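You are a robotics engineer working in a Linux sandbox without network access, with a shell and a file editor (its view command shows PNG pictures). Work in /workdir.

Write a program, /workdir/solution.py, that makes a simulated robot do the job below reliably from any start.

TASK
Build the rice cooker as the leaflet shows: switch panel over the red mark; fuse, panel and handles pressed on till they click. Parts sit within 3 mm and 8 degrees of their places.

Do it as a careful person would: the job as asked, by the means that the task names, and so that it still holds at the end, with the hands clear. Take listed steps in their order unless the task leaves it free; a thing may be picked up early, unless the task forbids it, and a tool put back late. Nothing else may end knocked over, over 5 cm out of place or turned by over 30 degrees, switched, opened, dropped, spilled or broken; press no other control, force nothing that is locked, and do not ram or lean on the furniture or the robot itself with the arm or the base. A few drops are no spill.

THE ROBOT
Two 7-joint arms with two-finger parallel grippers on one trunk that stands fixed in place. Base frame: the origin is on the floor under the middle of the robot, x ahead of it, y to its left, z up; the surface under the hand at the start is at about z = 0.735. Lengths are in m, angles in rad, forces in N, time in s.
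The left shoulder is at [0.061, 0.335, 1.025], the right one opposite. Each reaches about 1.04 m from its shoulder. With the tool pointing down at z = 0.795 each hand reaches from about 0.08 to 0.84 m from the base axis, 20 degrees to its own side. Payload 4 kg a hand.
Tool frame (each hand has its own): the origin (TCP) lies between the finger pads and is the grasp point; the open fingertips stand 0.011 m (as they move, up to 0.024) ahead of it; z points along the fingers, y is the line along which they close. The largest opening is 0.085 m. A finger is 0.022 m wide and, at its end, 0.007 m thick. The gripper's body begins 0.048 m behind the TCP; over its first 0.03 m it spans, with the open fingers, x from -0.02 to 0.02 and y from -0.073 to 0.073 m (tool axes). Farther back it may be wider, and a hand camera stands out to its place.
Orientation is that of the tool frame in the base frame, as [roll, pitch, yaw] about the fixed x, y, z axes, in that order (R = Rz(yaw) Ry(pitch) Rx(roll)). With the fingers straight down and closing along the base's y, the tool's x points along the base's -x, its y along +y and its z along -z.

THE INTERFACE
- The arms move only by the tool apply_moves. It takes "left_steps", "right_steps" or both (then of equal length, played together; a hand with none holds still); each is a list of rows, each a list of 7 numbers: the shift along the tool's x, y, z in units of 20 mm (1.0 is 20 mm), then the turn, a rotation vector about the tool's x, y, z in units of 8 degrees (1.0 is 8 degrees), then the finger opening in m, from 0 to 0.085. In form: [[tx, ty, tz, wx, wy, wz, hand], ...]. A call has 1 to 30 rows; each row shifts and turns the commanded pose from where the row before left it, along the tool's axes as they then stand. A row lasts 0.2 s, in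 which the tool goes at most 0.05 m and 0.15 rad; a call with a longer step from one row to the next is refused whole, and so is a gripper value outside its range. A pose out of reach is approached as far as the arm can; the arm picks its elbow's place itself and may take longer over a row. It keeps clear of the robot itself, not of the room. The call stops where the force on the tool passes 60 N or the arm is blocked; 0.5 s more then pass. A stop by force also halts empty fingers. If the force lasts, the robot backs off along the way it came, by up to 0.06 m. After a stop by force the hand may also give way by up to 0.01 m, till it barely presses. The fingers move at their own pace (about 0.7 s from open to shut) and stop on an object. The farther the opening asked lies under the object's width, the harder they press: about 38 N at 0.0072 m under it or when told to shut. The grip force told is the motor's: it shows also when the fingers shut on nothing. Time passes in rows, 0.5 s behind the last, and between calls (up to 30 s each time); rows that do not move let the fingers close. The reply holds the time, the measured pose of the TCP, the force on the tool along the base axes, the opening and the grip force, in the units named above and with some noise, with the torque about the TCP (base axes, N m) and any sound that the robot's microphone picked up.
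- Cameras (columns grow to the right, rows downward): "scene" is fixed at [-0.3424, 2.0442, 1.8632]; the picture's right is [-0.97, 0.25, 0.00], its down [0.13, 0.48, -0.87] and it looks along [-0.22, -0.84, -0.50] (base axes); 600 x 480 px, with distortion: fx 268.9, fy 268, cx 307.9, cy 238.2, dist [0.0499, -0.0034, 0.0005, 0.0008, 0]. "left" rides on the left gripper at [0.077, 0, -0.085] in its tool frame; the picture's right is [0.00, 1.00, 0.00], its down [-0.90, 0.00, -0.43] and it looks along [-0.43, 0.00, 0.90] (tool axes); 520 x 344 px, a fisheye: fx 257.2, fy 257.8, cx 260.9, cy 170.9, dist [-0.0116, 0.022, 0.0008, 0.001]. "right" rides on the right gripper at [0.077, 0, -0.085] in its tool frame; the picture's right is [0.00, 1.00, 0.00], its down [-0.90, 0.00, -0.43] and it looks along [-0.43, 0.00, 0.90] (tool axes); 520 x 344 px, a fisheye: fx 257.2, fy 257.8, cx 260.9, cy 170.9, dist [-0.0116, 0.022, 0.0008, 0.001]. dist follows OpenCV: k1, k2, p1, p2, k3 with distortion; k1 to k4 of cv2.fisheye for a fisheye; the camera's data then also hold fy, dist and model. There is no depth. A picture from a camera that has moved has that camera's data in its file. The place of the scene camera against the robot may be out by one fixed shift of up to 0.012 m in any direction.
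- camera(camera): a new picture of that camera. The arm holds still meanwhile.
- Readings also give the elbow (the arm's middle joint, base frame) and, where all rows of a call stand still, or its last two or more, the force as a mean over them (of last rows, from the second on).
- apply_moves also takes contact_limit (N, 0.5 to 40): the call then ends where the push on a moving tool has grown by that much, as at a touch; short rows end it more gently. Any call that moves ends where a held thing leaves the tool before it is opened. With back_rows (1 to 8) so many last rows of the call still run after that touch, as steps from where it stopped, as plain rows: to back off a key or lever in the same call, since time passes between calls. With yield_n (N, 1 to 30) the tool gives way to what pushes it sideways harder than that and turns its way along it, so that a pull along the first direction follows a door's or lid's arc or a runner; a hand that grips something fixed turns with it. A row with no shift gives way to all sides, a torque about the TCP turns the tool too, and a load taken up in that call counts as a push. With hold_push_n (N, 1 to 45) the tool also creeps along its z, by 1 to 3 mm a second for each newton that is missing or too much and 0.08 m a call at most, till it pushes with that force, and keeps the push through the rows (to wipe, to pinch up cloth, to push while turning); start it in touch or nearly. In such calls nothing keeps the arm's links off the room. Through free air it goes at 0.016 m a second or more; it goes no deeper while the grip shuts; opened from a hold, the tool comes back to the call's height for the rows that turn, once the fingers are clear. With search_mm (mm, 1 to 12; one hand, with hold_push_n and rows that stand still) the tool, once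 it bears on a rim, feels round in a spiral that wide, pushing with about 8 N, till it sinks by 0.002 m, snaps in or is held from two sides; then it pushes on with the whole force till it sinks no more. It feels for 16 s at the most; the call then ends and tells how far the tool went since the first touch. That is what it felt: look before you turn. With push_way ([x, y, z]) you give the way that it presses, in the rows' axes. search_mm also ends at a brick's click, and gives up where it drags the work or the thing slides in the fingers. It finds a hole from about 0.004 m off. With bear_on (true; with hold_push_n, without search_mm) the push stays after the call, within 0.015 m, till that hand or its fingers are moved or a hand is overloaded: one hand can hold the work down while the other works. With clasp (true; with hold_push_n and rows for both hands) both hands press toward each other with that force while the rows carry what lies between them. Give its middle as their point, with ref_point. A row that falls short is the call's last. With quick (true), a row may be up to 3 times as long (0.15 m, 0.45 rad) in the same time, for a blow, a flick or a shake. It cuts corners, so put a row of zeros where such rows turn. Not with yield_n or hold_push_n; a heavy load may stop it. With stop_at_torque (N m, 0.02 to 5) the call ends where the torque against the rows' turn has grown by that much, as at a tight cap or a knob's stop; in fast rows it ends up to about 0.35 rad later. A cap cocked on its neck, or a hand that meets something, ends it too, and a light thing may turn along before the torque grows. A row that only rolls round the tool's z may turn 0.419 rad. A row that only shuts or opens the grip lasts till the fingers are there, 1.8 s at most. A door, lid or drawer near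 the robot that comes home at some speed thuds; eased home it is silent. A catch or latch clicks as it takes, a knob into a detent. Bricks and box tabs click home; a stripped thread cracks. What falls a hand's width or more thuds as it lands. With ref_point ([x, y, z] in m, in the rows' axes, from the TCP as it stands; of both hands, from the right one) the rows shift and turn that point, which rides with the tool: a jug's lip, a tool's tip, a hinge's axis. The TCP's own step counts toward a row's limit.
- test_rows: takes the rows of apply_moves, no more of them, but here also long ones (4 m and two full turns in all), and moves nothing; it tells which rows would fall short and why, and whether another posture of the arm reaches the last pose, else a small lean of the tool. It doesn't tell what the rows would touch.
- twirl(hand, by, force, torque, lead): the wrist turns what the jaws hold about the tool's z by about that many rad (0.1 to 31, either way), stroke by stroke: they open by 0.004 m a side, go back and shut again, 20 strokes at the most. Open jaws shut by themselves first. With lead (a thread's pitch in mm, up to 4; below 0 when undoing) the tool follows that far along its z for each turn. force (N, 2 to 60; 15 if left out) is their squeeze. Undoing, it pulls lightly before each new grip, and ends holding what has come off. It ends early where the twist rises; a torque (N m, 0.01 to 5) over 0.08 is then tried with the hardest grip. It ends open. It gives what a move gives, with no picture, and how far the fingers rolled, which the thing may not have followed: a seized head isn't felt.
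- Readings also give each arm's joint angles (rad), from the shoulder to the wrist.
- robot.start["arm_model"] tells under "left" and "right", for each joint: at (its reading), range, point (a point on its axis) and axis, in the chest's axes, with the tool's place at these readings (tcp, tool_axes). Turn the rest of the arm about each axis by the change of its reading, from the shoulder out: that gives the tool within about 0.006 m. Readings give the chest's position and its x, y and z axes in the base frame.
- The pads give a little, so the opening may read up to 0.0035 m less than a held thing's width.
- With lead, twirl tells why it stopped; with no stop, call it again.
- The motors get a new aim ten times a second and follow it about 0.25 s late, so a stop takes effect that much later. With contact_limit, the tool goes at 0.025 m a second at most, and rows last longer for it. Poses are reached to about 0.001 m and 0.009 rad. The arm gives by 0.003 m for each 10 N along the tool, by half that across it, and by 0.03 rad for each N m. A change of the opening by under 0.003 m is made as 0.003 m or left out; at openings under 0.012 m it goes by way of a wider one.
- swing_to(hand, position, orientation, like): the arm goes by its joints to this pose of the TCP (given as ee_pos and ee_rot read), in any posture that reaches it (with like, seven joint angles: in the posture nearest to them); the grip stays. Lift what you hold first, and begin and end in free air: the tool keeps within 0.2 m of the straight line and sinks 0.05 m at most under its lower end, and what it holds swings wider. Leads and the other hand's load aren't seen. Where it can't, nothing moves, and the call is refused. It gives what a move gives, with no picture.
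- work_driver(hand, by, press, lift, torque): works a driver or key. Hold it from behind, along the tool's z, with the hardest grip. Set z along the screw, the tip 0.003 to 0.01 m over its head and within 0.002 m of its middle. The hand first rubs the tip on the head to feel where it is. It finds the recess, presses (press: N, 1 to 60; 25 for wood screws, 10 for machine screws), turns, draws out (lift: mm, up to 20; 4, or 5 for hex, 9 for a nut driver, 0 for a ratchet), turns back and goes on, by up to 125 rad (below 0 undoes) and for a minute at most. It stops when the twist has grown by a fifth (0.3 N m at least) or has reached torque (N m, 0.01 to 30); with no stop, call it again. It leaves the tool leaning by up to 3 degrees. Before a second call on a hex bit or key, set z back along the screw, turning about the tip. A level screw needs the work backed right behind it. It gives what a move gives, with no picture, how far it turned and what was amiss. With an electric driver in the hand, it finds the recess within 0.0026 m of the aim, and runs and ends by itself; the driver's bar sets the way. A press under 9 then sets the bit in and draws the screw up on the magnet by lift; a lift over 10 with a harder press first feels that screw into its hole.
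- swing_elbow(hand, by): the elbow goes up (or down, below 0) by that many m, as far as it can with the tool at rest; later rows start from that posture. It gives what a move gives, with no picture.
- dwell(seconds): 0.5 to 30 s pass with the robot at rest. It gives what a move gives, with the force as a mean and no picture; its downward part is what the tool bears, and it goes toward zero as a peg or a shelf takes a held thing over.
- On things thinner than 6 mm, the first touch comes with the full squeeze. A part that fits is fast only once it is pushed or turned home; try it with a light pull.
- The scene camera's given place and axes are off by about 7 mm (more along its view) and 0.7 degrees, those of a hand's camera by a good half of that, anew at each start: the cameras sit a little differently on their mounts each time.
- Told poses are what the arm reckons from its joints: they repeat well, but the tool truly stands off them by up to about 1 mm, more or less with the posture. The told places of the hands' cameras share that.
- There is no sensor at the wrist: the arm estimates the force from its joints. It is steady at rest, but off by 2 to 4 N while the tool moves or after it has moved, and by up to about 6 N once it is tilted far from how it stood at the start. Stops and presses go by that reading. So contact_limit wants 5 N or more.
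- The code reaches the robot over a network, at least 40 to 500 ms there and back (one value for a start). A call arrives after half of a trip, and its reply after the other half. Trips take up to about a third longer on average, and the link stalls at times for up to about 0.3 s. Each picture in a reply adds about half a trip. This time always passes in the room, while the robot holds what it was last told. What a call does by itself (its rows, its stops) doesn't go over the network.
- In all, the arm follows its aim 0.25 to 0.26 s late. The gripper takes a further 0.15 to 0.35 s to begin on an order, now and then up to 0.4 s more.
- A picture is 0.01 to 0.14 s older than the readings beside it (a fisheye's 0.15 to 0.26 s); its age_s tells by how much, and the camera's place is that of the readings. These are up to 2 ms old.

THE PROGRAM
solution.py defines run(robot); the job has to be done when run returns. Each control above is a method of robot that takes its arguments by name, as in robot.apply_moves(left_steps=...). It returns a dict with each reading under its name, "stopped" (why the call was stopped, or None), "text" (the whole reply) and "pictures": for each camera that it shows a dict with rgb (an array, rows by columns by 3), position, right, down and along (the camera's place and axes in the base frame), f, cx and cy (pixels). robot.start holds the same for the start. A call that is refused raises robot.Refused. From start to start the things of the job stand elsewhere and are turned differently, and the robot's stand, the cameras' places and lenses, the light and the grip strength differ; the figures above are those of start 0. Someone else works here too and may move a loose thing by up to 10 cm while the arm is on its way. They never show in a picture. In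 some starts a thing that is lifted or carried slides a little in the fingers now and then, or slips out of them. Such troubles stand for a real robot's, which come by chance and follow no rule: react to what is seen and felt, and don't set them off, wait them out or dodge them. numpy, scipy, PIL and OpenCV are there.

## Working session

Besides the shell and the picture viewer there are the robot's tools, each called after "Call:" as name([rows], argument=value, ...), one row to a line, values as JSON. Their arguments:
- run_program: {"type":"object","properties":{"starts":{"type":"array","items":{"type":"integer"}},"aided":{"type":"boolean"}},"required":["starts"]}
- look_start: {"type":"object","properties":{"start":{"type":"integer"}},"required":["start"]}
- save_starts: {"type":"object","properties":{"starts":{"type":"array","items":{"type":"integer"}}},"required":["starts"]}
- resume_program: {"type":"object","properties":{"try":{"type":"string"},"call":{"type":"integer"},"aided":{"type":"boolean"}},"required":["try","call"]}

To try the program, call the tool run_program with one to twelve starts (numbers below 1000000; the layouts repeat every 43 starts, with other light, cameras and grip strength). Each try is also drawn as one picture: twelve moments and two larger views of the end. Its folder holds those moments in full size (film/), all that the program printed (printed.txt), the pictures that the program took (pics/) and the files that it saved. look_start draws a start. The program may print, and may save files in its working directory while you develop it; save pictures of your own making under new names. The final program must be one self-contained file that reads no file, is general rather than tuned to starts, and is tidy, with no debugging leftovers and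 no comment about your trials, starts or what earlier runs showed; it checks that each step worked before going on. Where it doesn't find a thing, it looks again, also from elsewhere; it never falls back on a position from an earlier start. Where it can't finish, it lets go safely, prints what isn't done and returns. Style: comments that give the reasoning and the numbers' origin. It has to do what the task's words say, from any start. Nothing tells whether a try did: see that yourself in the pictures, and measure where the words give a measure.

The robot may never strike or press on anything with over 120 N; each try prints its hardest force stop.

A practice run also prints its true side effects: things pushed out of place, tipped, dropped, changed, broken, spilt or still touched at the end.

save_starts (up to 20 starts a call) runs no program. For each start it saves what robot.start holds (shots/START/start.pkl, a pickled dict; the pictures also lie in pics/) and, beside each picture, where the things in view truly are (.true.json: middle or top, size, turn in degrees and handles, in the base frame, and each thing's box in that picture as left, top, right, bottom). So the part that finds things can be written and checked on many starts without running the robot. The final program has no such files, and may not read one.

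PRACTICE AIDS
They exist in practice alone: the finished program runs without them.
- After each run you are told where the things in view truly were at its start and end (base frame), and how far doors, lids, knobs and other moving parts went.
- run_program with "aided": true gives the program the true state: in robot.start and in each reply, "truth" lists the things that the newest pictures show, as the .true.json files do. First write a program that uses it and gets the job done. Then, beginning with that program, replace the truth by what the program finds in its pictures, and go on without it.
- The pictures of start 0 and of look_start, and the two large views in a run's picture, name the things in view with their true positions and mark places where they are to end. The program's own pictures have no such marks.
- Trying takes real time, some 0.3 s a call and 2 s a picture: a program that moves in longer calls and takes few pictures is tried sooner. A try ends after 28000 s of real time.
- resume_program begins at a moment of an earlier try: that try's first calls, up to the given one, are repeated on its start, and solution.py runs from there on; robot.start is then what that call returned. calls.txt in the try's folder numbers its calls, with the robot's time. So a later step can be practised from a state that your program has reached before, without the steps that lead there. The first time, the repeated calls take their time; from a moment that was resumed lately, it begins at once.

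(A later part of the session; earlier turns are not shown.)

```bash
cd /workdir && ls -la . src && cat src/p0_head.py src/p1_shapes.py
```

```text
.:
total 88
drwxr-xr-x  8 agent agent 4096 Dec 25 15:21 .
drwxr-xr-x 22 root  root  4096 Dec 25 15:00 ..
-rw-r--r--  1 agent agent  176 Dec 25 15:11 fix_l0.npy
-rw-r--r--  1 agent agent  176 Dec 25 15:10 fix_r0.npy
-rw-r--r--  1 agent agent 3409 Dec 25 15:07 kin.py
-rw-r--r--  1 agent agent 1285 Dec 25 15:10 m1.py
-rw-r--r--  1 agent agent 1781 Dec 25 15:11 m2.py
-rw-r--r--  1 agent agent 3549 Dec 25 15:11 m3.py
-rw-r--r--  1 agent agent 1273 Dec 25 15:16 m4.py
-rw-r--r--  1 agent agent  913 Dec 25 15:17 m5.py
-rw-r--r--  1 agent agent 3512 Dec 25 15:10 meas.py
-rw-r--r--  1 agent agent  596 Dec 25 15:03 mont.py
drwxr-xr-x  2 agent agent 4096 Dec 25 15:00 pics
drwxr-xr-x  8 agent agent 4096 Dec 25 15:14 runs
drwxr-xr-x 22 agent agent 4096 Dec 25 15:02 shots
-rw-r--r--  1 agent agent 6427 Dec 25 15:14 solution.py
drwxr-xr-x  2 agent agent 4096 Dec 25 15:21 src
drwxr-xr-x  3 agent agent 4096 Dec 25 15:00 start0
-rw-r--r--  1 agent agent  953 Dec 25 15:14 t1.py
drwxr-xr-x  2 agent agent 4096 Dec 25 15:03 v
-rw-r--r--  1 agent agent 2065 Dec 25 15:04 xlib.py

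src:
total 40
drwxr-xr-x 2 agent agent  4096 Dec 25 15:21 .
drwxr-xr-x 8 agent agent  4096 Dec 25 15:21 ..
-rw-r--r-- 1 agent agent  2460 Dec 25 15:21 p0_head.py
-rw-r--r-- 1 agent agent 13968 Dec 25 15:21 p1_shapes.py
-rw-r--r-- 1 agent agent  9964 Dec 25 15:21 p2_vision.py
"""Build the rice cooker of the leaflet, part by part.

The program keeps a model of the bench: every part is a few boxes and tubes with a pose.
The hand cameras find the parts by their outlines and colours, and each pose is fitted
anew just before the part is gripped or something is put on it. A small planner chooses
hand, grip and way so that nothing is touched; a part that lies on its side, or that no
single grip can bring to its seat, is first stood on a free spot of the bench. Every part
is looked at in its seat before the next one is fetched.

Lengths are in metres (MM turns millimetres into them), poses are 4 x 4 matrices in the
robot's base frame.
"""
import itertools
from collections import namedtuple

import cv2
import numpy as np
from scipy.spatial.transform import Rotation

MM = 0.001
DEG = np.pi / 180
X, Y, Z = np.eye(3)
BENCH_Z = 0.735                       # the top of the bench, as the task gives it


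class Trouble(Exception):
    """A step did not come off; the text says what was seen or felt."""


# ---------------------------------------------------------------- poses

def turn(vector):
    """The rotation matrix of a rotation vector."""
    return cv2.Rodrigues(np.asarray(vector, float))[0]


def turn_vector(matrix):
    return Rotation.from_matrix(matrix).as_rotvec()


def frame(origin=(0, 0, 0), axes=np.eye(3)):
    pose = np.eye(4)
    pose[:3, :3], pose[:3, 3] = axes, origin
    return pose


def spin(angle):
    return frame(axes=turn(angle * Z))


def raised(pose, height):
    return frame(height * Z) @ pose


def inverse(pose):
    return frame(-pose[:3, :3].T @ pose[:3, 3], pose[:3, :3].T)


def carry(pose, points):
    """Points given in the pose's own axes, in the outer frame."""
    return points @ pose[:3, :3].T + pose[:3, 3]


def nudged(pose, step, axes, pivot):
    """The pose shifted by step[:3] and turned about the pivot by step[3:], both in these axes."""
    rotation = turn(axes @ step[3:])
    return frame(pivot - rotation @ pivot + axes @ step[:3], rotation) @ pose


def apart(a, b):
    """The distance and the angle between two poses."""
    cosine = (np.trace(a[:3, :3].T @ b[:3, :3]) - 1) / 2
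    return np.linalg.norm(a[:3, 3] - b[:3, 3]), np.arccos(np.clip(cosine, -1, 1))


def unit(vectors):
    return vectors / (np.linalg.norm(vectors, axis=-1, keepdims=True) + 1e-12)


def polar(radius, degrees):
    return radius * np.cos(degrees * DEG), radius * np.sin(degrees * DEG)


# ---------------------------------------------------------------- shapes (built from millimetres)
# An edge sample is a row of seven numbers: a point, the tangent there, and a polarity:
# +1 where the inside of the outline is the brighter side, -1 the darker, 0 if it varies.

def line(start, end, polarity=0):
    start, end = np.array(start) * MM, np.array(end) * MM
    count = int(np.clip(np.linalg.norm(end - start) / (2 * MM), 3, 16))
    share = (np.arange(count)[:, None] + 1) / (count + 1)
    return np.c_[start + share * (end - start), np.tile([*unit(end - start), polarity], (count, 1))]


def circle(radius, z, at=(0, 0), polarity=0):
    count = int(np.clip(3 * radius, 12, 90))
    angle = np.arange(count) * 2 * np.pi / count
    cos, sin, one = np.cos(angle), np.sin(angle), np.ones(count)
    return np.c_[np.c_[at[0] + radius * cos, at[1] + radius * sin, z * one] * MM,
                 -sin, cos, 0 * one, polarity * one]


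def rectangle(xs, ys, z, polarity=0):
    corners = [(xs[0], ys[0], z), (xs[1], ys[0], z), (xs[1], ys[1], z), (xs[0], ys[1], z)]
    return np.vstack([line(corners[i - 1], corners[i], polarity) for i in range(4)])


def slab(low, high, eye, rays):
    """Where rays enter and leave the space between two values of each coordinate."""
    rays = np.where(np.abs(rays) < 1e-9, 1e-9, rays)
    first, second = (low - eye) / rays, (high - eye) / rays
    return np.minimum(first, second), np.maximum(first, second)


SKIN = 0.3 * MM     # rays meet a solid this far under its surface, so it does not hide its own edges


class Box:
    def __init__(self, xs, ys, zs):
        self.spans = [sorted(xs), sorted(ys), sorted(zs)]
        self.low, self.high = np.array(self.spans).T * MM

    def distance(self, points):
        out = np.maximum(self.low - points, points - self.high)
        return np.linalg.norm(np.maximum(out, 0), axis=1) + np.minimum(out.max(1), 0)

    def hit(self, eye, rays):
        """How far each ray goes before it meets the solid."""
        enter, leave = slab(self.low + SKIN, self.high - SKIN, eye, rays)
        enter, leave = enter.max(1), leave.min(1)
        return np.where((enter < leave) & (leave > 0), enter, np.inf)

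    def edges(self):
        xs, ys, zs = self.spans
        return np.vstack([rectangle(xs, ys, z) for z in zs]
                         + [line((x, y, zs[0]), (x, y, zs[1])) for x in xs for y in ys])


class Tube:
    """An upright cylinder, with a bore or without."""

    def __init__(self, radius, zs, bore=0, at=(0, 0)):
        self.sizes = radius, zs, at
        self.radius, self.bore, self.at = radius * MM, bore * MM, np.array(at) * MM
        self.low = np.r_[self.at - self.radius, zs[0] * MM]
        self.high = np.r_[self.at + self.radius, zs[1] * MM]

    def distance(self, points):
        radius = np.linalg.norm(points[:, :2] - self.at, axis=1)
        across = np.maximum(radius - self.radius, self.bore - radius if self.bore else -1)
        along = np.maximum(self.low[2] - points[:, 2], points[:, 2] - self.high[2])
        return (np.hypot(np.maximum(across, 0), np.maximum(along, 0))
                + np.minimum(np.maximum(across, along), 0))

    def _within(self, radius, eye, rays):
        offset = eye[:2] - self.at
        square = (rays[:, :2] ** 2).sum(1) + 1e-12
        middle = -rays[:, :2] @ offset / square
        rest = middle ** 2 - (offset @ offset - radius ** 2) / square
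        half = np.where(rest > 0, np.sqrt(np.abs(rest)), -np.inf)
        return middle - half, middle + half

    def hit(self, eye, rays):
        enter, leave = slab(self.low[2] + SKIN, self.high[2] - SKIN, eye[2], rays[:, 2])
        near, far = self._within(self.radius - SKIN, eye, rays)
        enter, leave = np.maximum(enter, near), np.minimum(leave, far)
        if self.bore:
            near, far = self._within(self.bore + SKIN, eye, rays)
            enter = np.where((near < enter) & (enter < far), far, enter)
        return np.where((enter < leave) & (leave > 0), enter, np.inf)

    def edges(self):
        radius, zs, at = self.sizes
        return np.vstack([circle(radius, z, at) for z in zs])

    def flanks(self, eye):
        """The two straight lines of its outline, seen from the eye."""
        radius, zs, at = self.sizes
        offset = eye[:2] - self.at
        heading = np.arctan2(offset[1], offset[0])
        spread = np.arccos(min(1, self.radius / np.linalg.norm(offset)))
        feet = [np.add(at, polar(radius, (heading + side * spread) / DEG)) for side in (-1, 1)]
        return np.vstack([line((*foot, zs[0]), (*foot, zs[1])) for foot in feet])


class Kind:
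    """A sort of part, upright, with the origin in the middle of its underside.

    solids:  what the hand must keep clear of, and what hides other things
    edges:   what the cameras see of it; flanked are the tubes whose sides show as well
    alike:   the turns that leave it the same; a round part has them in steps of 15 degrees
    pinches: where the fingers may close: (x, y, direction in degrees, width), in mm
    bite:    how far under its top the fingertips may reach, in mm
    spare:   how much wider than the part the fingers come down, in mm
    """

    def __init__(self, name, solids, edges, colour, folds, pinches=(), bite=0, spare=12,
                 flanked=(), flips=False):
        self.name, self.solids, self.colour, self.flanked = name, solids, colour, flanked
        self.edges = np.vstack(edges)
        self.low = np.min([solid.low for solid in solids], axis=0)
        self.high = np.max([solid.high for solid in solids], axis=0)
        self.middle = np.r_[0, 0, self.high[2] / 2]
        self.folds, self.round = folds, folds == ROUND
        self.alike = [spin(2 * np.pi * i / folds) for i in range(folds)]
        if flips:
            over = frame(2 * self.middle, turn(np.pi * X))
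            self.alike += [pose @ over for pose in self.alike]
        self.pinches, self.bite, self.spare = pinches, bite * MM, spare * MM
        self.skin = np.vstack([solid.edges()[::2, :3] for solid in solids])
        self.reach = np.linalg.norm(self.skin - self.middle, axis=1).max()


ROUND = 24
HEADINGS = range(0, 360, 15)
PIN_CIRCLE = [polar(42, angle) for angle in (90, 210, 330)]
SOCKET = polar(44, 30)
THERMOSTAT = polar(44, 150)
FRONT_BLADE, FRONT_LEDGE = 90.5, 7      # radius of the blade, height of the ledge under it
SIDE_BLADE, SIDE_LEDGE = 95.5, 68


def across(width):
    """Pinches through the axis of a round part."""
    return [(0, 0, angle, width) for angle in HEADINGS if angle < 180]


def on_wall(inner, outer):
    """Pinches with one finger on either side of a ring."""
    return [(*polar((inner + outer) / 2, angle), angle, outer - inner) for angle in HEADINGS]


def block(name, length, width, height, colour, bite, **more):
    box = Box((-length / 2, length / 2), (-width / 2, width / 2), (0, height))
    return Kind(name, [box], [box.edges()], colour, 2, [(0, 0, 0, length), (0, 0, 90, width)],
                bite, **more)


# All sizes were triangulated from close pictures of the parts.
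# The base's red mark, the shell's front ledge and the switch arm's bar point along -y.
BASE = Kind(
    "base",
    [Tube(81, (0, 8)), Tube(81, (8, 16), 72), Tube(76.5, (16, 26), 72), Tube(4.8, (8, 26)),
     Tube(8, (8, 18.7), at=THERMOSTAT), *[Tube(3, (8, 18), at=pin) for pin in PIN_CIRCLE],
     Box((SOCKET[0] - 16.2, SOCKET[0] + 16.2), (SOCKET[1] - 9.2, SOCKET[1] + 9.2), (8, 14)),
     Box((-9.5, -5.5), (-62, -50), (8, 18)), Box((5.5, 9.5), (-62, -50), (8, 18))],
    [circle(72, 26, polarity=-1), circle(72, 8, polarity=1), circle(81, 16),
     circle(3.6, 26, polarity=1), circle(8, 18.7, THERMOSTAT, 1),
     *[circle(2.2, 18, pin, 1) for pin in PIN_CIRCLE],
     rectangle((SOCKET[0] - 16.2, SOCKET[0] + 16.2), (SOCKET[1] - 9.2, SOCKET[1] + 9.2), 14, 1)],
    "dark", 1)
POST_TUBE = Tube(7.6, (0, 22), 3.3)
POST = Kind("ceramic post", [POST_TUBE], [POST_TUBE.edges(), circle(3.4, 20.7)], "pale", ROUND,
            across(15.2), bite=15, flanked=[POST_TUBE], flips=True)
FUSE = block("thermal fuse", 26, 12, 16, "orange", bite=8, flips=True)
LEVER = Kind(
    "switch arm", [Tube(11, (0, 8), 5.5), Box((-4.5, 4.5), (-67, -9), (0, 8))],
    [circle(11, 8), circle(6.3, 8, polarity=-1), line((-4.5, -12, 8), (-4.5, -67, 8)),
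     line((4.5, -67, 8), (4.5, -12, 8)), line((-4.5, -67, 8), (4.5, -67, 8))],
    "pale", 1, [(0, -28, 0, 9)], bite=6)
SPRING_TUBE = Tube(8.2, (0, 12), 6)
SPRING = Kind("sensor spring", [SPRING_TUBE], [circle(8.2, 11), circle(8.2, 1), circle(6, 11)],
              "gold", ROUND, across(16.4), bite=9, flanked=[SPRING_TUBE], flips=True)
# A flat pad, 22 mm wide, meets the plate's bore 8.3 mm from its middle.
PLATE = Kind(
    "heating plate", [Tube(60, (9, 19), 13.8), *[Tube(3, (0, 9), at=pin) for pin in PIN_CIRCLE]],
    [circle(60, 19), circle(14.4, 19), *[circle(4.2, 19, pin) for pin in PIN_CIRCLE]],
    "pale", 3, on_wall(8.3, 60), bite=9, spare=8)
SENSOR_TUBE = Tube(12.4, (0, 16))
SENSOR = Kind("pot sensor", [SENSOR_TUBE], [SENSOR_TUBE.edges(), circle(3.8, 16)], "pale", ROUND,
              across(24.8), bite=7, flanked=[SENSOR_TUBE])
SHELL_TUBE = Tube(81, (0, 100), 77.5)
SHELL = Kind(
    "shell",
    [SHELL_TUBE, Box((-20, 20), (-99, -80), (FRONT_LEDGE - 3, FRONT_LEDGE)),
     Box((-10, 10), (-FRONT_BLADE - 2, -FRONT_BLADE + 2), (FRONT_LEDGE, FRONT_LEDGE + 12)),
     *[Box((80 * s, 101.5 * s), (-15, 15), (SIDE_LEDGE - 3, SIDE_LEDGE)) for s in (-1, 1)],
     *[Box((SIDE_BLADE * s - 2, SIDE_BLADE * s + 2), (-10, 10), (SIDE_LEDGE, SIDE_LEDGE + 10))
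       for s in (-1, 1)]],
    [circle(81, 100, polarity=1), circle(77.5, 100, polarity=-1), circle(81, 0), circle(77.5, 0),
     rectangle((-20, 20), (-99, -80), FRONT_LEDGE, -1),
     rectangle((80, 101.5), (-15, 15), SIDE_LEDGE, -1),
     rectangle((-101.5, -80), (-15, 15), SIDE_LEDGE, -1)],
    "pale", 1, on_wall(77, 81), bite=20, spare=20, flanked=[SHELL_TUBE])
PANEL = block("switch panel", 46, 16, 56, "red", bite=20)
HANDLE = block("side handle", 46, 22, 17, "dark", bite=11)
POT_TUBE = Tube(72, (0, 89), 68.5)
POT = Kind(
    "inner pot", [POT_TUBE, Tube(77, (86, 89), 68.5), Tube(72, (0, 3))],
    [circle(77, 89, polarity=1), circle(68.5, 89, polarity=-1), circle(72, 0), circle(68.5, 3)],
    "pale", ROUND, on_wall(67.6, 77), bite=10, spare=16, flanked=[POT_TUBE])
KNOB_TUBE = Tube(15, (31, 42))
LID = Kind(
    "lid", [Tube(66, (0, 8)), Tube(78, (8, 11)), Tube(55, (11, 17)), Tube(30, (17, 22)),
            Tube(7, (22, 31)), KNOB_TUBE],
    [circle(77.7, 11), circle(15, 41.5)], "pale", ROUND, across(30), bite=12, spare=16,
    flanked=[KNOB_TUBE])

COUNTS = {SHELL: 1, POT: 1, BASE: 1, LID: 1, PLATE: 1,
          PANEL: 1, FUSE: 1, LEVER: 1, HANDLE: 2, SENSOR: 1, SPRING: 1, POST: 3}
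LARGE = [SHELL, POT, BASE, LID, PLATE]


class Thing:
    def __init__(self, kind, pose):
        self.kind, self.pose = kind, pose
        self.host = None              # what it sits on, once it is fitted

    @property
    def middle(self):
        return carry(self.pose, self.kind.middle)

    def distance(self, points):
        local = carry(inverse(self.pose), points)
        return np.min([solid.distance(local) for solid in self.kind.solids], axis=0)

    def hit(self, eye, rays):
        eye, rays = carry(inverse(self.pose), eye), rays @ self.pose[:3, :3]
        return np.min([solid.hit(eye, rays) for solid in self.kind.solids], axis=0)


def resting(kind, x, y, heading, rest=np.eye(3)):
    """The pose of a part that rests on the bench with its middle over x, y."""
    axes = turn(heading * Z) @ rest
    middle = axes @ kind.middle
    return frame((x - middle[0], y - middle[1], BENCH_Z - (kind.skin @ axes[2]).min()), axes)


# ---------------------------------------------------------------- the gripper

CAMERA = np.array([0.077, 0, -0.085])         # in the tool frame, as the task gives them
CAMERA_AXES = np.array([[0, 1, 0], [-0.9026, 0, -0.4305], [-0.4305, 0, 0.9026]]).T
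WRIST = 0.31                                  # from the tool point back to the wrist's middle
PAD = 11 * MM                                 # half a finger's width


def tip_ahead(opening):
    """How far the fingertips stand ahead of the tool point: they swing on 57.5 mm links,
    from 11 mm when open to 24 mm when shut."""
    return np.sqrt(0.0575 ** 2 - (opening / 2 - 0.0055) ** 2) - 0.033


def hand_balls(opening):
    """Balls (x, y, z, radius) that cover the hand, measured in pictures of one hand by the other.
    The fingers are bare points; all the rest is made some 4 mm too large."""
    half, tip = opening / 2 / MM, tip_ahead(opening) / MM
    balls = [(x, side * (half + y), tip - back, 0)
             for side in (-1, 1) for x in (-11, -4, 4, 11)
             for back, thick in ((0, 7), (5, 9), (11, 11), (18, 13), (26, 14), (36, 15))
             for y in (0, thick)]
    for side, x in itertools.product((-1, 1), (-9, 9)):
        balls += [(x, side * (half + y), tip - 50, 12) for y in (8, 24)]
        balls += [(x, side * y, z, 14) for y, z in ((half / 2 + 42, -58), (60, -80), (30, -60))]
    balls += [(x, y, -60, 13) for x in (-9, 9) for y in (-12, 12)]
    balls += [(0, 0, -85, 30), (-43, -10, -92, 18), (-43, 10, -92, 18), (-43, 0, -108, 22),
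              (82, 0, -98, 27), (55, 0, -115, 18), (60, -25, -148, 29), (60, 25, -148, 29)]
    balls += [(0, 0, z, 44) for z in (-125, -160, -195)]
    balls += [(0, 0, z, 56) for z in (-235, -275, -310)]
    return np.array(balls) * MM


def hand_screens(opening):
    """Boxes that hide from the hand's camera what the fingers and their links hide."""
    half, tip = opening / 2 / MM, tip_ahead(opening) / MM
    boxes = [Box((-21, 21), (-78, 78), (-100, tip - 52))]
    for side in (-1, 1):
        boxes += [Box((-12.5, 12.5), (side * half, side * (half + 15)), (tip - 40, tip + 1.5)),
                  Box((-21, 21), (side * (half - 3), side * (half + 36)), (-60, tip - 36))]
    return boxes
```

```bash
cd /workdir && cat src/p2_vision.py
```

```text
# ---------------------------------------------------------------- pictures

def sample(image, pixels, mode=cv2.INTER_LINEAR):
    return cv2.remap(image, pixels.astype(np.float32), None, mode, borderMode=cv2.BORDER_REPLICATE)


class Eye:
    """What is learnt about one hand's camera: how it really sits, and its colour cast."""

    def __init__(self):
        self.error = np.zeros(6)      # shift and turn, in the camera's own axes
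        self.gain = np.ones(3)


class Shot:
    """One fisheye picture of a hand camera."""

    def __init__(self, picture, eye, opening):
        self.eye, self.rgb, self.lens = eye, picture["rgb"], picture["dist"]
        self.focal = np.array([picture["f"], picture["fy"]])
        self.centre = np.array([picture["cx"], picture["cy"]])
        axes = np.array([picture["right"], picture["down"], picture["along"]]).T
        self.told = frame(picture["position"], Rotation.from_matrix(axes).as_matrix())
        self.tool = self.told @ inverse(frame(CAMERA, CAMERA_AXES))
        self.screens = hand_screens(opening)

    @property
    def pose(self):
        return self.told @ frame(self.eye.error[:3], turn(self.eye.error[3:]))

    @property
    def place(self):
        return self.pose[:3, 3]

    def tones(self):
        """The square root evens out the contrast of edges in light and in shadow."""
        return cv2.GaussianBlur(np.sqrt(self.rgb.astype(np.float32) / 255 + 0.01), (0, 0), 0.6)

    def _stretch(self, angle):
        return 1 + sum(k * angle ** (2 * i + 2) for i, k in enumerate(self.lens))

    def project(self, points):
        local = carry(inverse(self.pose), points)
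        off_axis = np.hypot(local[..., 0], local[..., 1]) + 1e-12
        angle = np.minimum(np.arctan2(off_axis, local[..., 2]), 1.6)
        return self.centre + self.focal * local[..., :2] * (angle * self._stretch(angle) / off_axis)[..., None]

    def rays(self, pixels):
        flat = (pixels - self.centre) / self.focal
        angle = stretched = np.linalg.norm(flat, axis=-1)
        for _ in range(4):
            angle = stretched / self._stretch(angle)
        local = np.concatenate([unit(flat) * np.sin(angle)[..., None], np.cos(angle)[..., None]], -1)
        return local @ self.pose[:3, :3].T

    def covers(self, pixels):
        """The picture's corners are black from 1.05 focal lengths on."""
        size = np.array(self.rgb.shape[1::-1])
        return (np.all((pixels > 4) & (pixels < size - 5), axis=-1)
                & (np.linalg.norm((pixels - self.centre) / self.focal, axis=-1) < 1.02))

    def free_run(self, rays, things):
        """How far the rays go before they meet the hand or one of the things."""
        eye, local = carry(inverse(self.tool), self.place), rays @ self.tool[:3, :3]
        return np.min([box.hit(eye, local) for box in self.screens]
                      + [thing.hit(self.place, rays) for thing in things], axis=0)

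    def shows(self, points, things):
        length = np.linalg.norm(points - self.place, axis=1)
        return (self.covers(self.project(points))
                & (self.free_run(unit(points - self.place), things) > length - 0.5 * MM))

    def edges_of(self, thing, others):
        """The thing's edge samples that should be in sight, in its own frame."""
        eye = carry(inverse(thing.pose), self.place)
        edges = np.vstack([thing.kind.edges] + [tube.flanks(eye) for tube in thing.kind.flanked])
        return edges[self.shows(carry(thing.pose, edges[:, :3]), [thing, *others])]

    def outline(self, pose, edges):
        """Pixels of the edge samples, and their normals (inward) in the picture."""
        pixels = self.project(carry(pose, edges[:, :3]))
        along = unit(self.project(carry(pose, edges[:, :3] + 0.1 * MM * edges[:, 3:6])) - pixels)
        return pixels, np.c_[along[:, 1], -along[:, 0]]

    def colour_at(self, points):
        return sample(self.rgb, self.project(points)[None])[0] * self.eye.gain


# ---------------------------------------------------------------- fitting a part's pose to its edges

FAINT = 0.025       # a step in tone over one pixel that stands clear of the cameras' grain

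Fit = namedtuple("Fit", "share count")    # the share of the visible edge samples that were found


def edge_strength(steps, polarity):
    """The strength of steps in tone (last axis: colours), nil where they go the wrong way."""
    wrong = polarity * steps.sum(-1) < 0
    return np.where(wrong, 0, np.linalg.norm(steps, axis=-1))


def snap(tones, pixels, normals, polarity, reach):
    """The strongest edge within reach of each pixel along its normal: offset and strength."""
    offsets = np.arange(-reach - 0.75, reach + 0.76, 0.25)
    path = pixels[:, None] + offsets[:, None] * normals[:, None]
    sideways = 0.7 * normals[:, None, ::-1] * (1, -1)
    profile = sum(sample(tones, path + k * sideways, cv2.INTER_CUBIC) for k in (-1, 0, 1)) / 3
    strength = edge_strength(profile[:, 4:] - profile[:, :-4], polarity[:, None])
    before, at, after = strength[:, :-2], strength[:, 1:-1], strength[:, 2:]
    offsets = offsets[3:-3]
    # Only true peaks count, and of two alike the nearer one.
    rank = np.where((at >= before) & (at > after), at, 0) * np.exp(-0.5 * (offsets / reach) ** 2)
    best = np.arange(len(pixels)), rank.argmax(1)
    bend = before[best] - 2 * at[best] + after[best] - 1e-9
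    shift = np.clip(0.5 * (before[best] - after[best]) / bend, -1, 1)
    return offsets[best[1]] + 0.25 * shift, np.where(rank[best] > 0, at[best], 0)


def sweep(thing, shots, others, spans, axes=np.eye(3)):
    """Move the thing to the best of a grid of poses. spans: {degree of freedom: values}."""
    steps = np.zeros((np.prod([len(values) for values in spans.values()]), 6))
    steps[:, list(spans)] = list(itertools.product(*spans.values()))
    score, count = np.zeros(len(steps)), np.zeros(len(steps))
    turns, group = np.unique(steps[:, 3:], axis=0, return_inverse=True)
    for shot in shots:
        tones = cv2.GaussianBlur(shot.tones(), (0, 0), 0.7)
        slopes = [cv2.Sobel(tones, -1, 1 - i, i, scale=1 / 8) for i in range(2)]
        for index, rotation in enumerate(turns):
            turned = Thing(thing.kind, nudged(thing.pose, np.r_[0, 0, 0, rotation], axes, thing.middle))
            edges = shot.edges_of(turned, others)
            if len(edges) == 0:
                continue
            members = group.ravel() == index
            _, normals = shot.outline(turned.pose, edges)
            pixels = shot.project(carry(turned.pose, edges[:, :3]) + (steps[members, :3] @ axes.T)[:, None])
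            slope = sum(sample(slopes[i], pixels) * normals[:, i, None] for i in range(2))
            strength = edge_strength(slope, edges[:, 6])
            score[members] += (strength / (strength + FAINT)).sum(1)
            count[members] += len(edges)
    thing.pose = nudged(thing.pose, steps[np.argmax(score / (count + 10))], axes, thing.middle)


def refine(thing, shots, others, doubt, axes=np.eye(3), mount=None, reaches=(3, 2, 1.5, 1.5)):
    """Least-squares fit of the thing's pose to the edges near its outline.

    doubt: how far off each of the six degrees of freedom (in these axes) may be; 0 holds it.
    With mount, the same for the camera's mount, that is fitted along with it."""
    start, pivot, eye = thing.pose, thing.middle, shots[0].eye
    first_error = eye.error.copy()
    scale = np.r_[doubt, np.zeros(6) if mount is None else mount]
    free = np.flatnonzero(scale)
    all_tones = [shot.tones() for shot in shots]

    def adopt(values):
        step = np.zeros(12)
        step[free] = values * scale[free]
        thing.pose, eye.error = nudged(start, step[:6], axes, pivot), first_error + step[6:]

    def misses():
        return np.concatenate([((shot.project(carry(thing.pose, points)) - found) * normals).sum(1)
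                               for shot, points, found, normals, _ in matches])

    values = np.zeros(len(free))
    for reach in reaches:
        matches = []
        for shot, tones in zip(shots, all_tones):
            edges = shot.edges_of(thing, others)
            if len(edges):
                pixels, normals = shot.outline(thing.pose, edges)
                offset, strength = snap(tones, pixels, normals, edges[:, 6], reach)
                matches.append((shot, edges[:, :3], pixels + offset[:, None] * normals, normals, strength))
        if not matches:
            return Fit(0, 0)
        strength = np.concatenate([match[4] for match in matches])
        miss, slopes = misses(), []
        for probe in np.eye(len(free)) * 1e-3:
            adopt(values + probe)
            slopes.append((misses() - miss) / 1e-3)
        slopes, change = np.reshape(slopes, (len(free), len(miss))).T, np.zeros(len(free))
        for _ in range(5):
            # Neighbouring samples err together, so each counts as good to one pixel only.
            weight = strength ** 2 / (strength ** 2 + (2 * FAINT) ** 2)
            weight = weight / (1 + ((miss + slopes @ change) / (reach / 3)) ** 2)
            change = -np.linalg.solve(slopes.T * weight @ slopes + np.eye(len(free)),
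                                      slopes.T @ (weight * miss) + values)
        values = values + change
        adopt(values)
    return Fit(np.mean((np.abs(misses()) < 0.8) & (strength > FAINT)), len(strength))


def settle(thing, shots, others, shift=6 * MM, swing=6 * DEG):
    """Fit a thing that rests on something level and is within shift and swing of its pose."""
    kind = thing.kind
    upright_round = kind.round and abs(thing.pose[2, 2]) > 0.9
    slides = np.linspace(-shift, shift, 2 * int(np.ceil(shift / (1.2 * MM))) + 1)
    swings = np.linspace(-swing, swing, 2 * int(np.ceil(swing * kind.reach / (2.5 * MM))) + 1)
    sweep(thing, shots, others, {0: slides, 1: slides, 5: [0] if upright_round else swings})
    return refine(thing, shots, others, (3 * MM, 3 * MM, 0, 0, 0, 0 if upright_round else 5 * DEG))
```

```bash
cd /workdir && cat xlib.py kin.py t1.py mont.py; ls runs runs/006_start0 shots/0 shots/0/pics
```

```text
import numpy as np, pickle
from scipy.spatial.transform import Rotation as Rot
def R_of(rpy): return Rot.from_euler('xyz', rpy).as_matrix()
def Rz(a): return Rot.from_euler('z', a).as_matrix()
def Ry(a): return Rot.from_euler('y', a).as_matrix()
def Rx(a): return Rot.from_euler('x', a).as_matrix()
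DOWN=np.diag([-1.,1,-1])
D=np.radians
class X:
    def __init__(s,robot):
        s.r=robot; s.last=robot.start; s.open={'left':0.085,'right':0.085}; s.log=[]
    def pose(s,h): return np.array(s.last[h+'_ee_pos']), R_of(s.last[h+'_ee_rot'])
    def rows(s,p0,R0,p1,R1,op,v=0.045,w=0.14):
        rv=Rot.from_matrix(R0.T@R1).as_rotvec()
        n=int(max(1,np.ceil(np.linalg.norm(p1-p0)/v),np.ceil(np.linalg.norm(rv)/w)))
        out=[];R=R0
        for i in range(n):
            out.append([*(R.T@(p1-p0)/n/0.02),*(rv/n/D(8)),op])
            R=R@Rot.from_rotvec(rv/n).as_matrix()
        return [[float(x) for x in r] for r in out]
    def go(s,h,p,R=None,op=None,v=0.045,w=0.14,show=True,**kw):
        p0,R0=s.pose(h); p=np.array(p,float)
        if R is None:R=R0
        if op is not None: s.open[h]=op
        rows=s.rows(p0,R0,p,R,s.open[h],v,w)
        for i in range(0,len(rows),30):
            s.last=s.r.apply_moves(**{h+'_steps':rows[i:i+30]},**kw)
            if s.last['stopped']: break
        p1,R1=s.pose(h)
        if show: print('go',h,np.round(p,4),'err',np.round((p1-p)*1000,1),round(np.degrees(Rot.from_matrix(R1.T@R).magnitude()),2),'F',s.last[h+'_ft_force'],'op',s.last[h+'_opening'],'t',s.last['time_s'],s.last['stopped'],list(s.last.get('pictures',{})))
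        return s.last
    def cam(s,c,name=None):
        r=s.r.camera(camera=c)
        s.log.append((name,c,r))
        return r
    def save(s):
        pickle.dump(s.log,open('log.pkl','wb'))
CAMP=np.array([0.077,0,-0.085])
def look_pose(target,dist,az,el):
    """camera looks at target; az heading of view, el depression"""
    R=Rz(az)@Ry(-(np.pi/2-el-np.arctan2(0.43,0.903)))@DOWN
    along=R@np.array([-0.43,0,0.903])
    c=np.array(target)-dist*along
    return c-R@CAMP,R
class Kin:
    def __init__(s,m,chest):
        s.at=np.array(m['at']); s.lim=np.array(m['range'])
        s.ax=np.array(m['axis']); s.ax/=np.linalg.norm(s.ax,axis=1)[:,None]
        s.pt=np.array(m['point'])+chest; s.tcp=np.array(m['tcp'])+chest
        s.R0=Rot.from_matrix(np.array(m['tool_axes']).T).as_matrix()
    def fk(s,q):
        R=np.eye(3);t=np.zeros(3);P=[];A=[]
        Rs=Rot.from_rotvec(s.ax*(q-s.at)[:,None]).as_matrix()
        for i in range(7):
            P.append(R@s.pt[i]+t);A.append(R@s.ax[i])
            t=t+R@(s.pt[i]-Rs[i]@s.pt[i]);R=R@Rs[i]
        return R@s.tcp+t,R@s.R0,np.array(P),np.array(A)
    def ik(s,q,p,R,it=30):
        q=np.array(q,float)
        for k in range(it):
            p0,R0,P,A=s.fk(q)
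            e=np.r_[p-p0,Rot.from_matrix(R@R0.T).as_rotvec()]
            if np.abs(e).max()<1e-4:break
            J=np.r_[np.cross(A,p0-P).T,A.T]
            dq=J.T@np.linalg.solve(J@J.T+1e-4*np.eye(6),e)
            q+=dq*min(1,0.3/np.abs(dq).max())
        return q,np.abs(e).max()
def swing_twist(R):
    z=R[:,2]; c=np.cross([0,0,-1],z); n=np.linalg.norm(c)
    sw=c/n*np.arctan2(n,-z[2]) if n>1e-9 else np.zeros(3)
    M=Rot.from_rotvec(-sw).as_matrix()@R@DOWN
    return sw,np.arctan2(M[1,0],M[0,0])
def from_st(sw,tw): return Rot.from_rotvec(sw).as_matrix()@Rz(tw)@DOWN
class Y(X):
    def __init__(s,robot):
        X.__init__(s,robot)
        s.k={h:Kin(robot.start['arm_model'][h],np.array(robot.start['chest position'])) for h in('left','right')}
        s.moves=[]
    def path(s,h,p,R,k,v,w):
        p0,R0=s.pose(h); s0,t0=swing_twist(R0); s1,t1=swing_twist(R)
        dt=(t1-t0+np.pi)%(2*np.pi)-np.pi+2*np.pi*k
        n=int(max(1,np.ceil(np.linalg.norm(p-p0)/v),np.ceil((np.linalg.norm(s1-s0)+abs(dt))/w)))
        return [(p0+(p-p0)*u,from_st(s0+(s1-s0)*u,t0+dt*u)) for u in np.arange(n+1)/n]
    def go(s,h,p,R=None,op=None,v=0.045,w=0.14,show=True,**kw):
        p=np.array(p,float)
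        if R is None:R=s.pose(h)[1]
        if op is not None: s.open[h]=op
        q=np.array(s.last[h+'_joint angles'])
        pa=s.path(h,p,R,0,v,w)
        for a,b in pa: q,e=s.k[h].ik(q,a,b)
        if abs(q[6])>np.pi:
            best=None
            for k in(-1,1):
                q2=np.array(s.last[h+'_joint angles']);pb=s.path(h,p,R,k,v,w)
                for a,b in pb: q2,e=s.k[h].ik(q2,a,b)
                if abs(q2[6])<abs(q[6]): q=q2;pa=pb
        rows=[]
        for (a,A),(b,B) in zip(pa,pa[1:]):
            rows.append([float(x) for x in [*(A.T@(b-a)/0.02),*(Rot.from_matrix(A.T@B).as_rotvec()/D(8)),s.open[h]]])
        for i in range(0,len(rows),30):
            s.last=s.r.apply_moves(**{h+'_steps':rows[i:i+30]},**kw)
            if s.last['stopped']: break
        p1,R1=s.pose(h)
        s.moves.append((h,p,R,q,{k:v for k,v in s.last.items() if k not in('pictures','truth')}))
        if show: print('go',h[0],np.round(p,3),'err',np.round((p1-p)*1000,1),round(np.degrees(Rot.from_matrix(R1.T@R).magnitude()),2),'q',np.round(s.last[h+'_joint angles'],2),'pred',np.round(q[[0,2,6]],2),'F',s.last[h+'_ft_force'],s.last['stopped'] or '')
        return s.last
    def cam(s,c,name=None):
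        r=s.r.camera(camera=c)
        s.log.append((name,c,r['pictures'][c],{k:v for k,v in s.last.items() if k not in('pictures','truth')},r.get('truth')))
        return r
    def save(s):
        pickle.dump((s.log,s.moves),open('log.pkl','wb'))
def run(robot):
    x=Y(robot);h='right';R=Rz(D(110))@DOWN
    x.go(h,[0.55,-0.2,0.9],R)
    x.last=robot.dwell(seconds=1)
    p0,R0=x.pose(h);cmd=np.zeros(3)
    def show(tag):
        p,R=x.pose(h);print(tag,x.last['time_s'],np.round(1000*(R0.T@(p-p0))-cmd,1),np.round(1000*Rot.from_matrix(R0.T@R).as_rotvec(),0),x.last[h+'_ft_force'])
    def mv(d,n=1,z=0,**kw):
        nonlocal cmd
        cmd=cmd+np.array(d)
        x.last=robot.apply_moves(right_steps=[[d[0]/20/n,d[1]/20/n,d[2]/20/n,0,0,0,0.085]]*n+[[0,0,0,0,0,0,0.085]]*z,**kw);show(f'mv{d}/{n}+{z}{kw or ""}')
    def dw(): x.last=robot.dwell(seconds=0.5);show('   dw')
    for d in([0,0,20],[0,0,-20],[30,0,0],[-30,0,0],[0,30,0],[0,-30,0]): mv(d);dw()
    for d in([0,0,0],[.3,0,0],[.3,0,0],[0,.3,0],[0,.3,0],[0,0,.3],[0,0,0]): mv(d);dw()
    for d in([0,0,10],[0,0,-10],[0,0,10],[0,0,-10]): mv(d,5,2);dw()
    for d in([0,0,10],[0,0,-10],[0,0,10],[0,0,-10]): mv(d,1,0,contact_limit=6);dw()
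import sys, cv2, numpy as np
def mont(ims, cols, scale=1):
    ims=[cv2.resize(i,None,fx=scale,fy=scale,interpolation=cv2.INTER_CUBIC) if scale!=1 else i for i in ims]
    h=max(i.shape[0] for i in ims); w=max(i.shape[1] for i in ims)
    rows=(len(ims)+cols-1)//cols
    out=np.zeros((rows*h,cols*w,3),np.uint8)
    for k,i in enumerate(ims):
        r,c=divmod(k,cols); out[r*h:r*h+i.shape[0],c*w:c*w+i.shape[1]]=i
    return out
if __name__=='__main__':
    out=sys.argv[1]; cols=int(sys.argv[2]); sc=float(sys.argv[3])
    cv2.imwrite(out,mont([cv2.imread(f) for f in sys.argv[4:]],cols,sc))
runs:
002_start1
003_start0
004_start0
005_start0
006_start0
007_start0

runs/006_start0:
calls.txt
film
film.png
log.pkl
pics
printed.txt
solution.py

shots/0:
pics
start.pkl

shots/0/pics:
000_left.json
000_left.png
000_left.true.json
000_right.json
000_right.png
000_right.true.json
000_scene.json
000_scene.png
000_scene.true.json
```

View /workdir/start0/pics/000_scene.png

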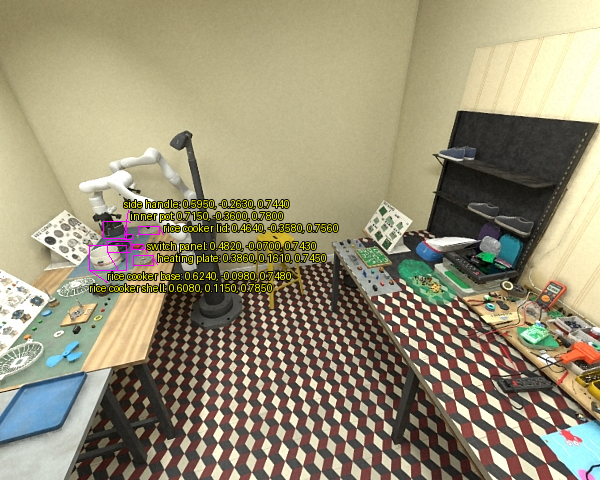

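```bash
cd /workdir && python mont.py v/a.png 2 1.5 start0/pics/000_left.png start0/pics/000_right.png shots/3/pics/000_left.png shots/3/pics/000_right.png && cat shots/0/pics/000_right.true.json | head -c 3500; ls runs/005_start0/pics runs/006_start0/pics | head -80
```

```text
{"time_s": 0.0, "things": [{"name": "rice cooker base", "centre": [0.624, -0.098, 0.748], "size": [0.162, 0.163, 0.026], "yaw": -98.0, "tilt": 0, "foot_top_z": [0.735, 0.761], "box": [364, 130, 449, 226]}, {"name": "ceramic post", "centre": [0.381, 0.036, 0.746], "size": [0.016, 0.015, 0.022], "yaw": 8.0, "tilt": 0, "foot_top_z": [0.735, 0.757], "box": [483, 38, 503, 57]}, {"name": "ceramic post", "centre": [0.437, 0.021, 0.746], "size": [0.016, 0.015, 0.022], "yaw": 138.0, "tilt": 0, "foot_top_z": [0.735, 0.757], "box": [475, 71, 492, 85]}, {"name": "ceramic post", "centre": [0.517, -0.238, 0.746], "size": [0.016, 0.015, 0.022], "yaw": 51.0, "tilt": 0, "foot_top_z": [0.735, 0.757], "box": [333, 105, 349, 120]}, {"name": "switch arm", "centre": [0.391, -0.163, 0.739], "size": [0.022, 0.078, 0.008], "yaw": -162.0, "tilt": 0, "foot_top_z": [0.735, 0.743], "box": [365, 10, 423, 47]}, {"name": "sensor spring", "centre": [0.651, -0.224, 0.741], "size": [0.017, 0.016, 0.012], "yaw": 68.0, "tilt": 0, "foot_top_z": [0.735, 0.747], "box": [332, 190, 344, 202]}, {"name": "heating plate", "centre": [0.386, 0.161, 0.745], "size": [0.12, 0.12, 0.019], "yaw": -135.0, "tilt": 0, "foot_top_z": [0.735, 0.754], "box": [499, 15, 556, 105]}, {"name": "pot sensor", "centre": [0.754, -0.191, 0.743], "size": [0.025, 0.025, 0.016], "yaw": -153.0, "tilt": 0, "foot_top_z": [0.735, 0.751], "box": [338, 238, 346, 253]}, {"name": "rice cooker shell", "centre": [0.608, 0.115, 0.785], "size": [0.203, 0.18, 0.1], "yaw": -89.0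, "tilt": 0, "foot_top_z": [0.735, 0.835], "box": [455, 121, 546, 245]}, {"name": "inner pot", "centre": [0.715, -0.36, 0.78], "size": [0.154, 0.154, 0.089], "yaw": -90.0, "tilt": 0, "foot_top_z": [0.735, 0.824], "box": [194, 190, 307, 296]}, {"name": "rice cooker lid", "centre": [0.464, -0.358, 0.756], "size": [0.156, 0.156, 0.042], "yaw": -97.0, "tilt": 0, "foot_top_z": [0.735, 0.777], "box": [188, 12, 314, 129]}, {"name": "thermal fuse", "centre": [0.753, -0.069, 0.741], "size": [0.026, 0.012, 0.016], "yaw": 67.0, "tilt": 90, "foot_top_z": [0.735, 0.747], "box": [394, 231, 411, 246]}, {"name": "switch panel", "centre": [0.482, -0.07, 0.743], "size": [0.046, 0.016, 0.056], "yaw": -115.0, "tilt": 90, "foot_top_z": [0.735, 0.751], "box": [416, 70, 462, 123]}, {"name": "side handle", "centre": [0.373, -0.073, 0.744], "size": [0.022, 0.046, 0.017], "yaw": -145.0, "tilt": 0, "foot_top_z": [0.735, 0.752], "box": [425, 6, 467, 48]}, {"name": "side handle", "centre": [0.595, -0.263, 0.744], "size": [0.022, 0.046, 0.017], "yaw": -42.0, "tilt": 0, "foot_top_z": [0.735, 0.752], "box": [302, 147, 335, 181]}, {"name": "steel thumb nut", "centre": [0.535, 0.313, 0.741], "size": [0.02, 0.02, 0.012], "yaw": -90.0, "tilt": 0, "foot_top_z": [0.735, 0.747], "box": [543, 137, 551, 147]}]}runs/005_start0/pics:
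000_left.json
000_left.png
000_right.json
000_right.png
000_scene.json
000_scene.png
007_right.json
007_right.png
010_right.json
010_right.png
012_right.json
012_right.png
015_right.json
015_right.png
017_right.json
017_right.png
020_right.json
020_right.png
022_right.json
022_right.png
025_right.json
025_right.png
029_right.json
029_right.png
031_right.json
031_right.png
034_right.json
034_right.png
036_right.json
036_right.png
038_right.json
038_right.png
041_right.json
041_right.png
043_right.json
043_right.png
046_right.json
046_right.png
048_right.json
048_right.png
052_right.json
052_right.png
055_right.json
055_right.png
057_right.json
057_right.png
060_right.json
060_right.png
062_right.json
062_right.png
065_right.json
065_right.png
067_right.json
067_right.png
069_right.json
069_right.png
073_right.json
073_right.png
076_right.json
076_right.png
078_right.json
078_right.png
081_right.json
081_right.png
084_left.json
084_left.png
087_left.json
087_left.png
089_left.json
089_left.png
093_left.json
093_left.png
095_left.json
095_left.png
098_left.json
098_left.png
100_left.json
100_left.png
```

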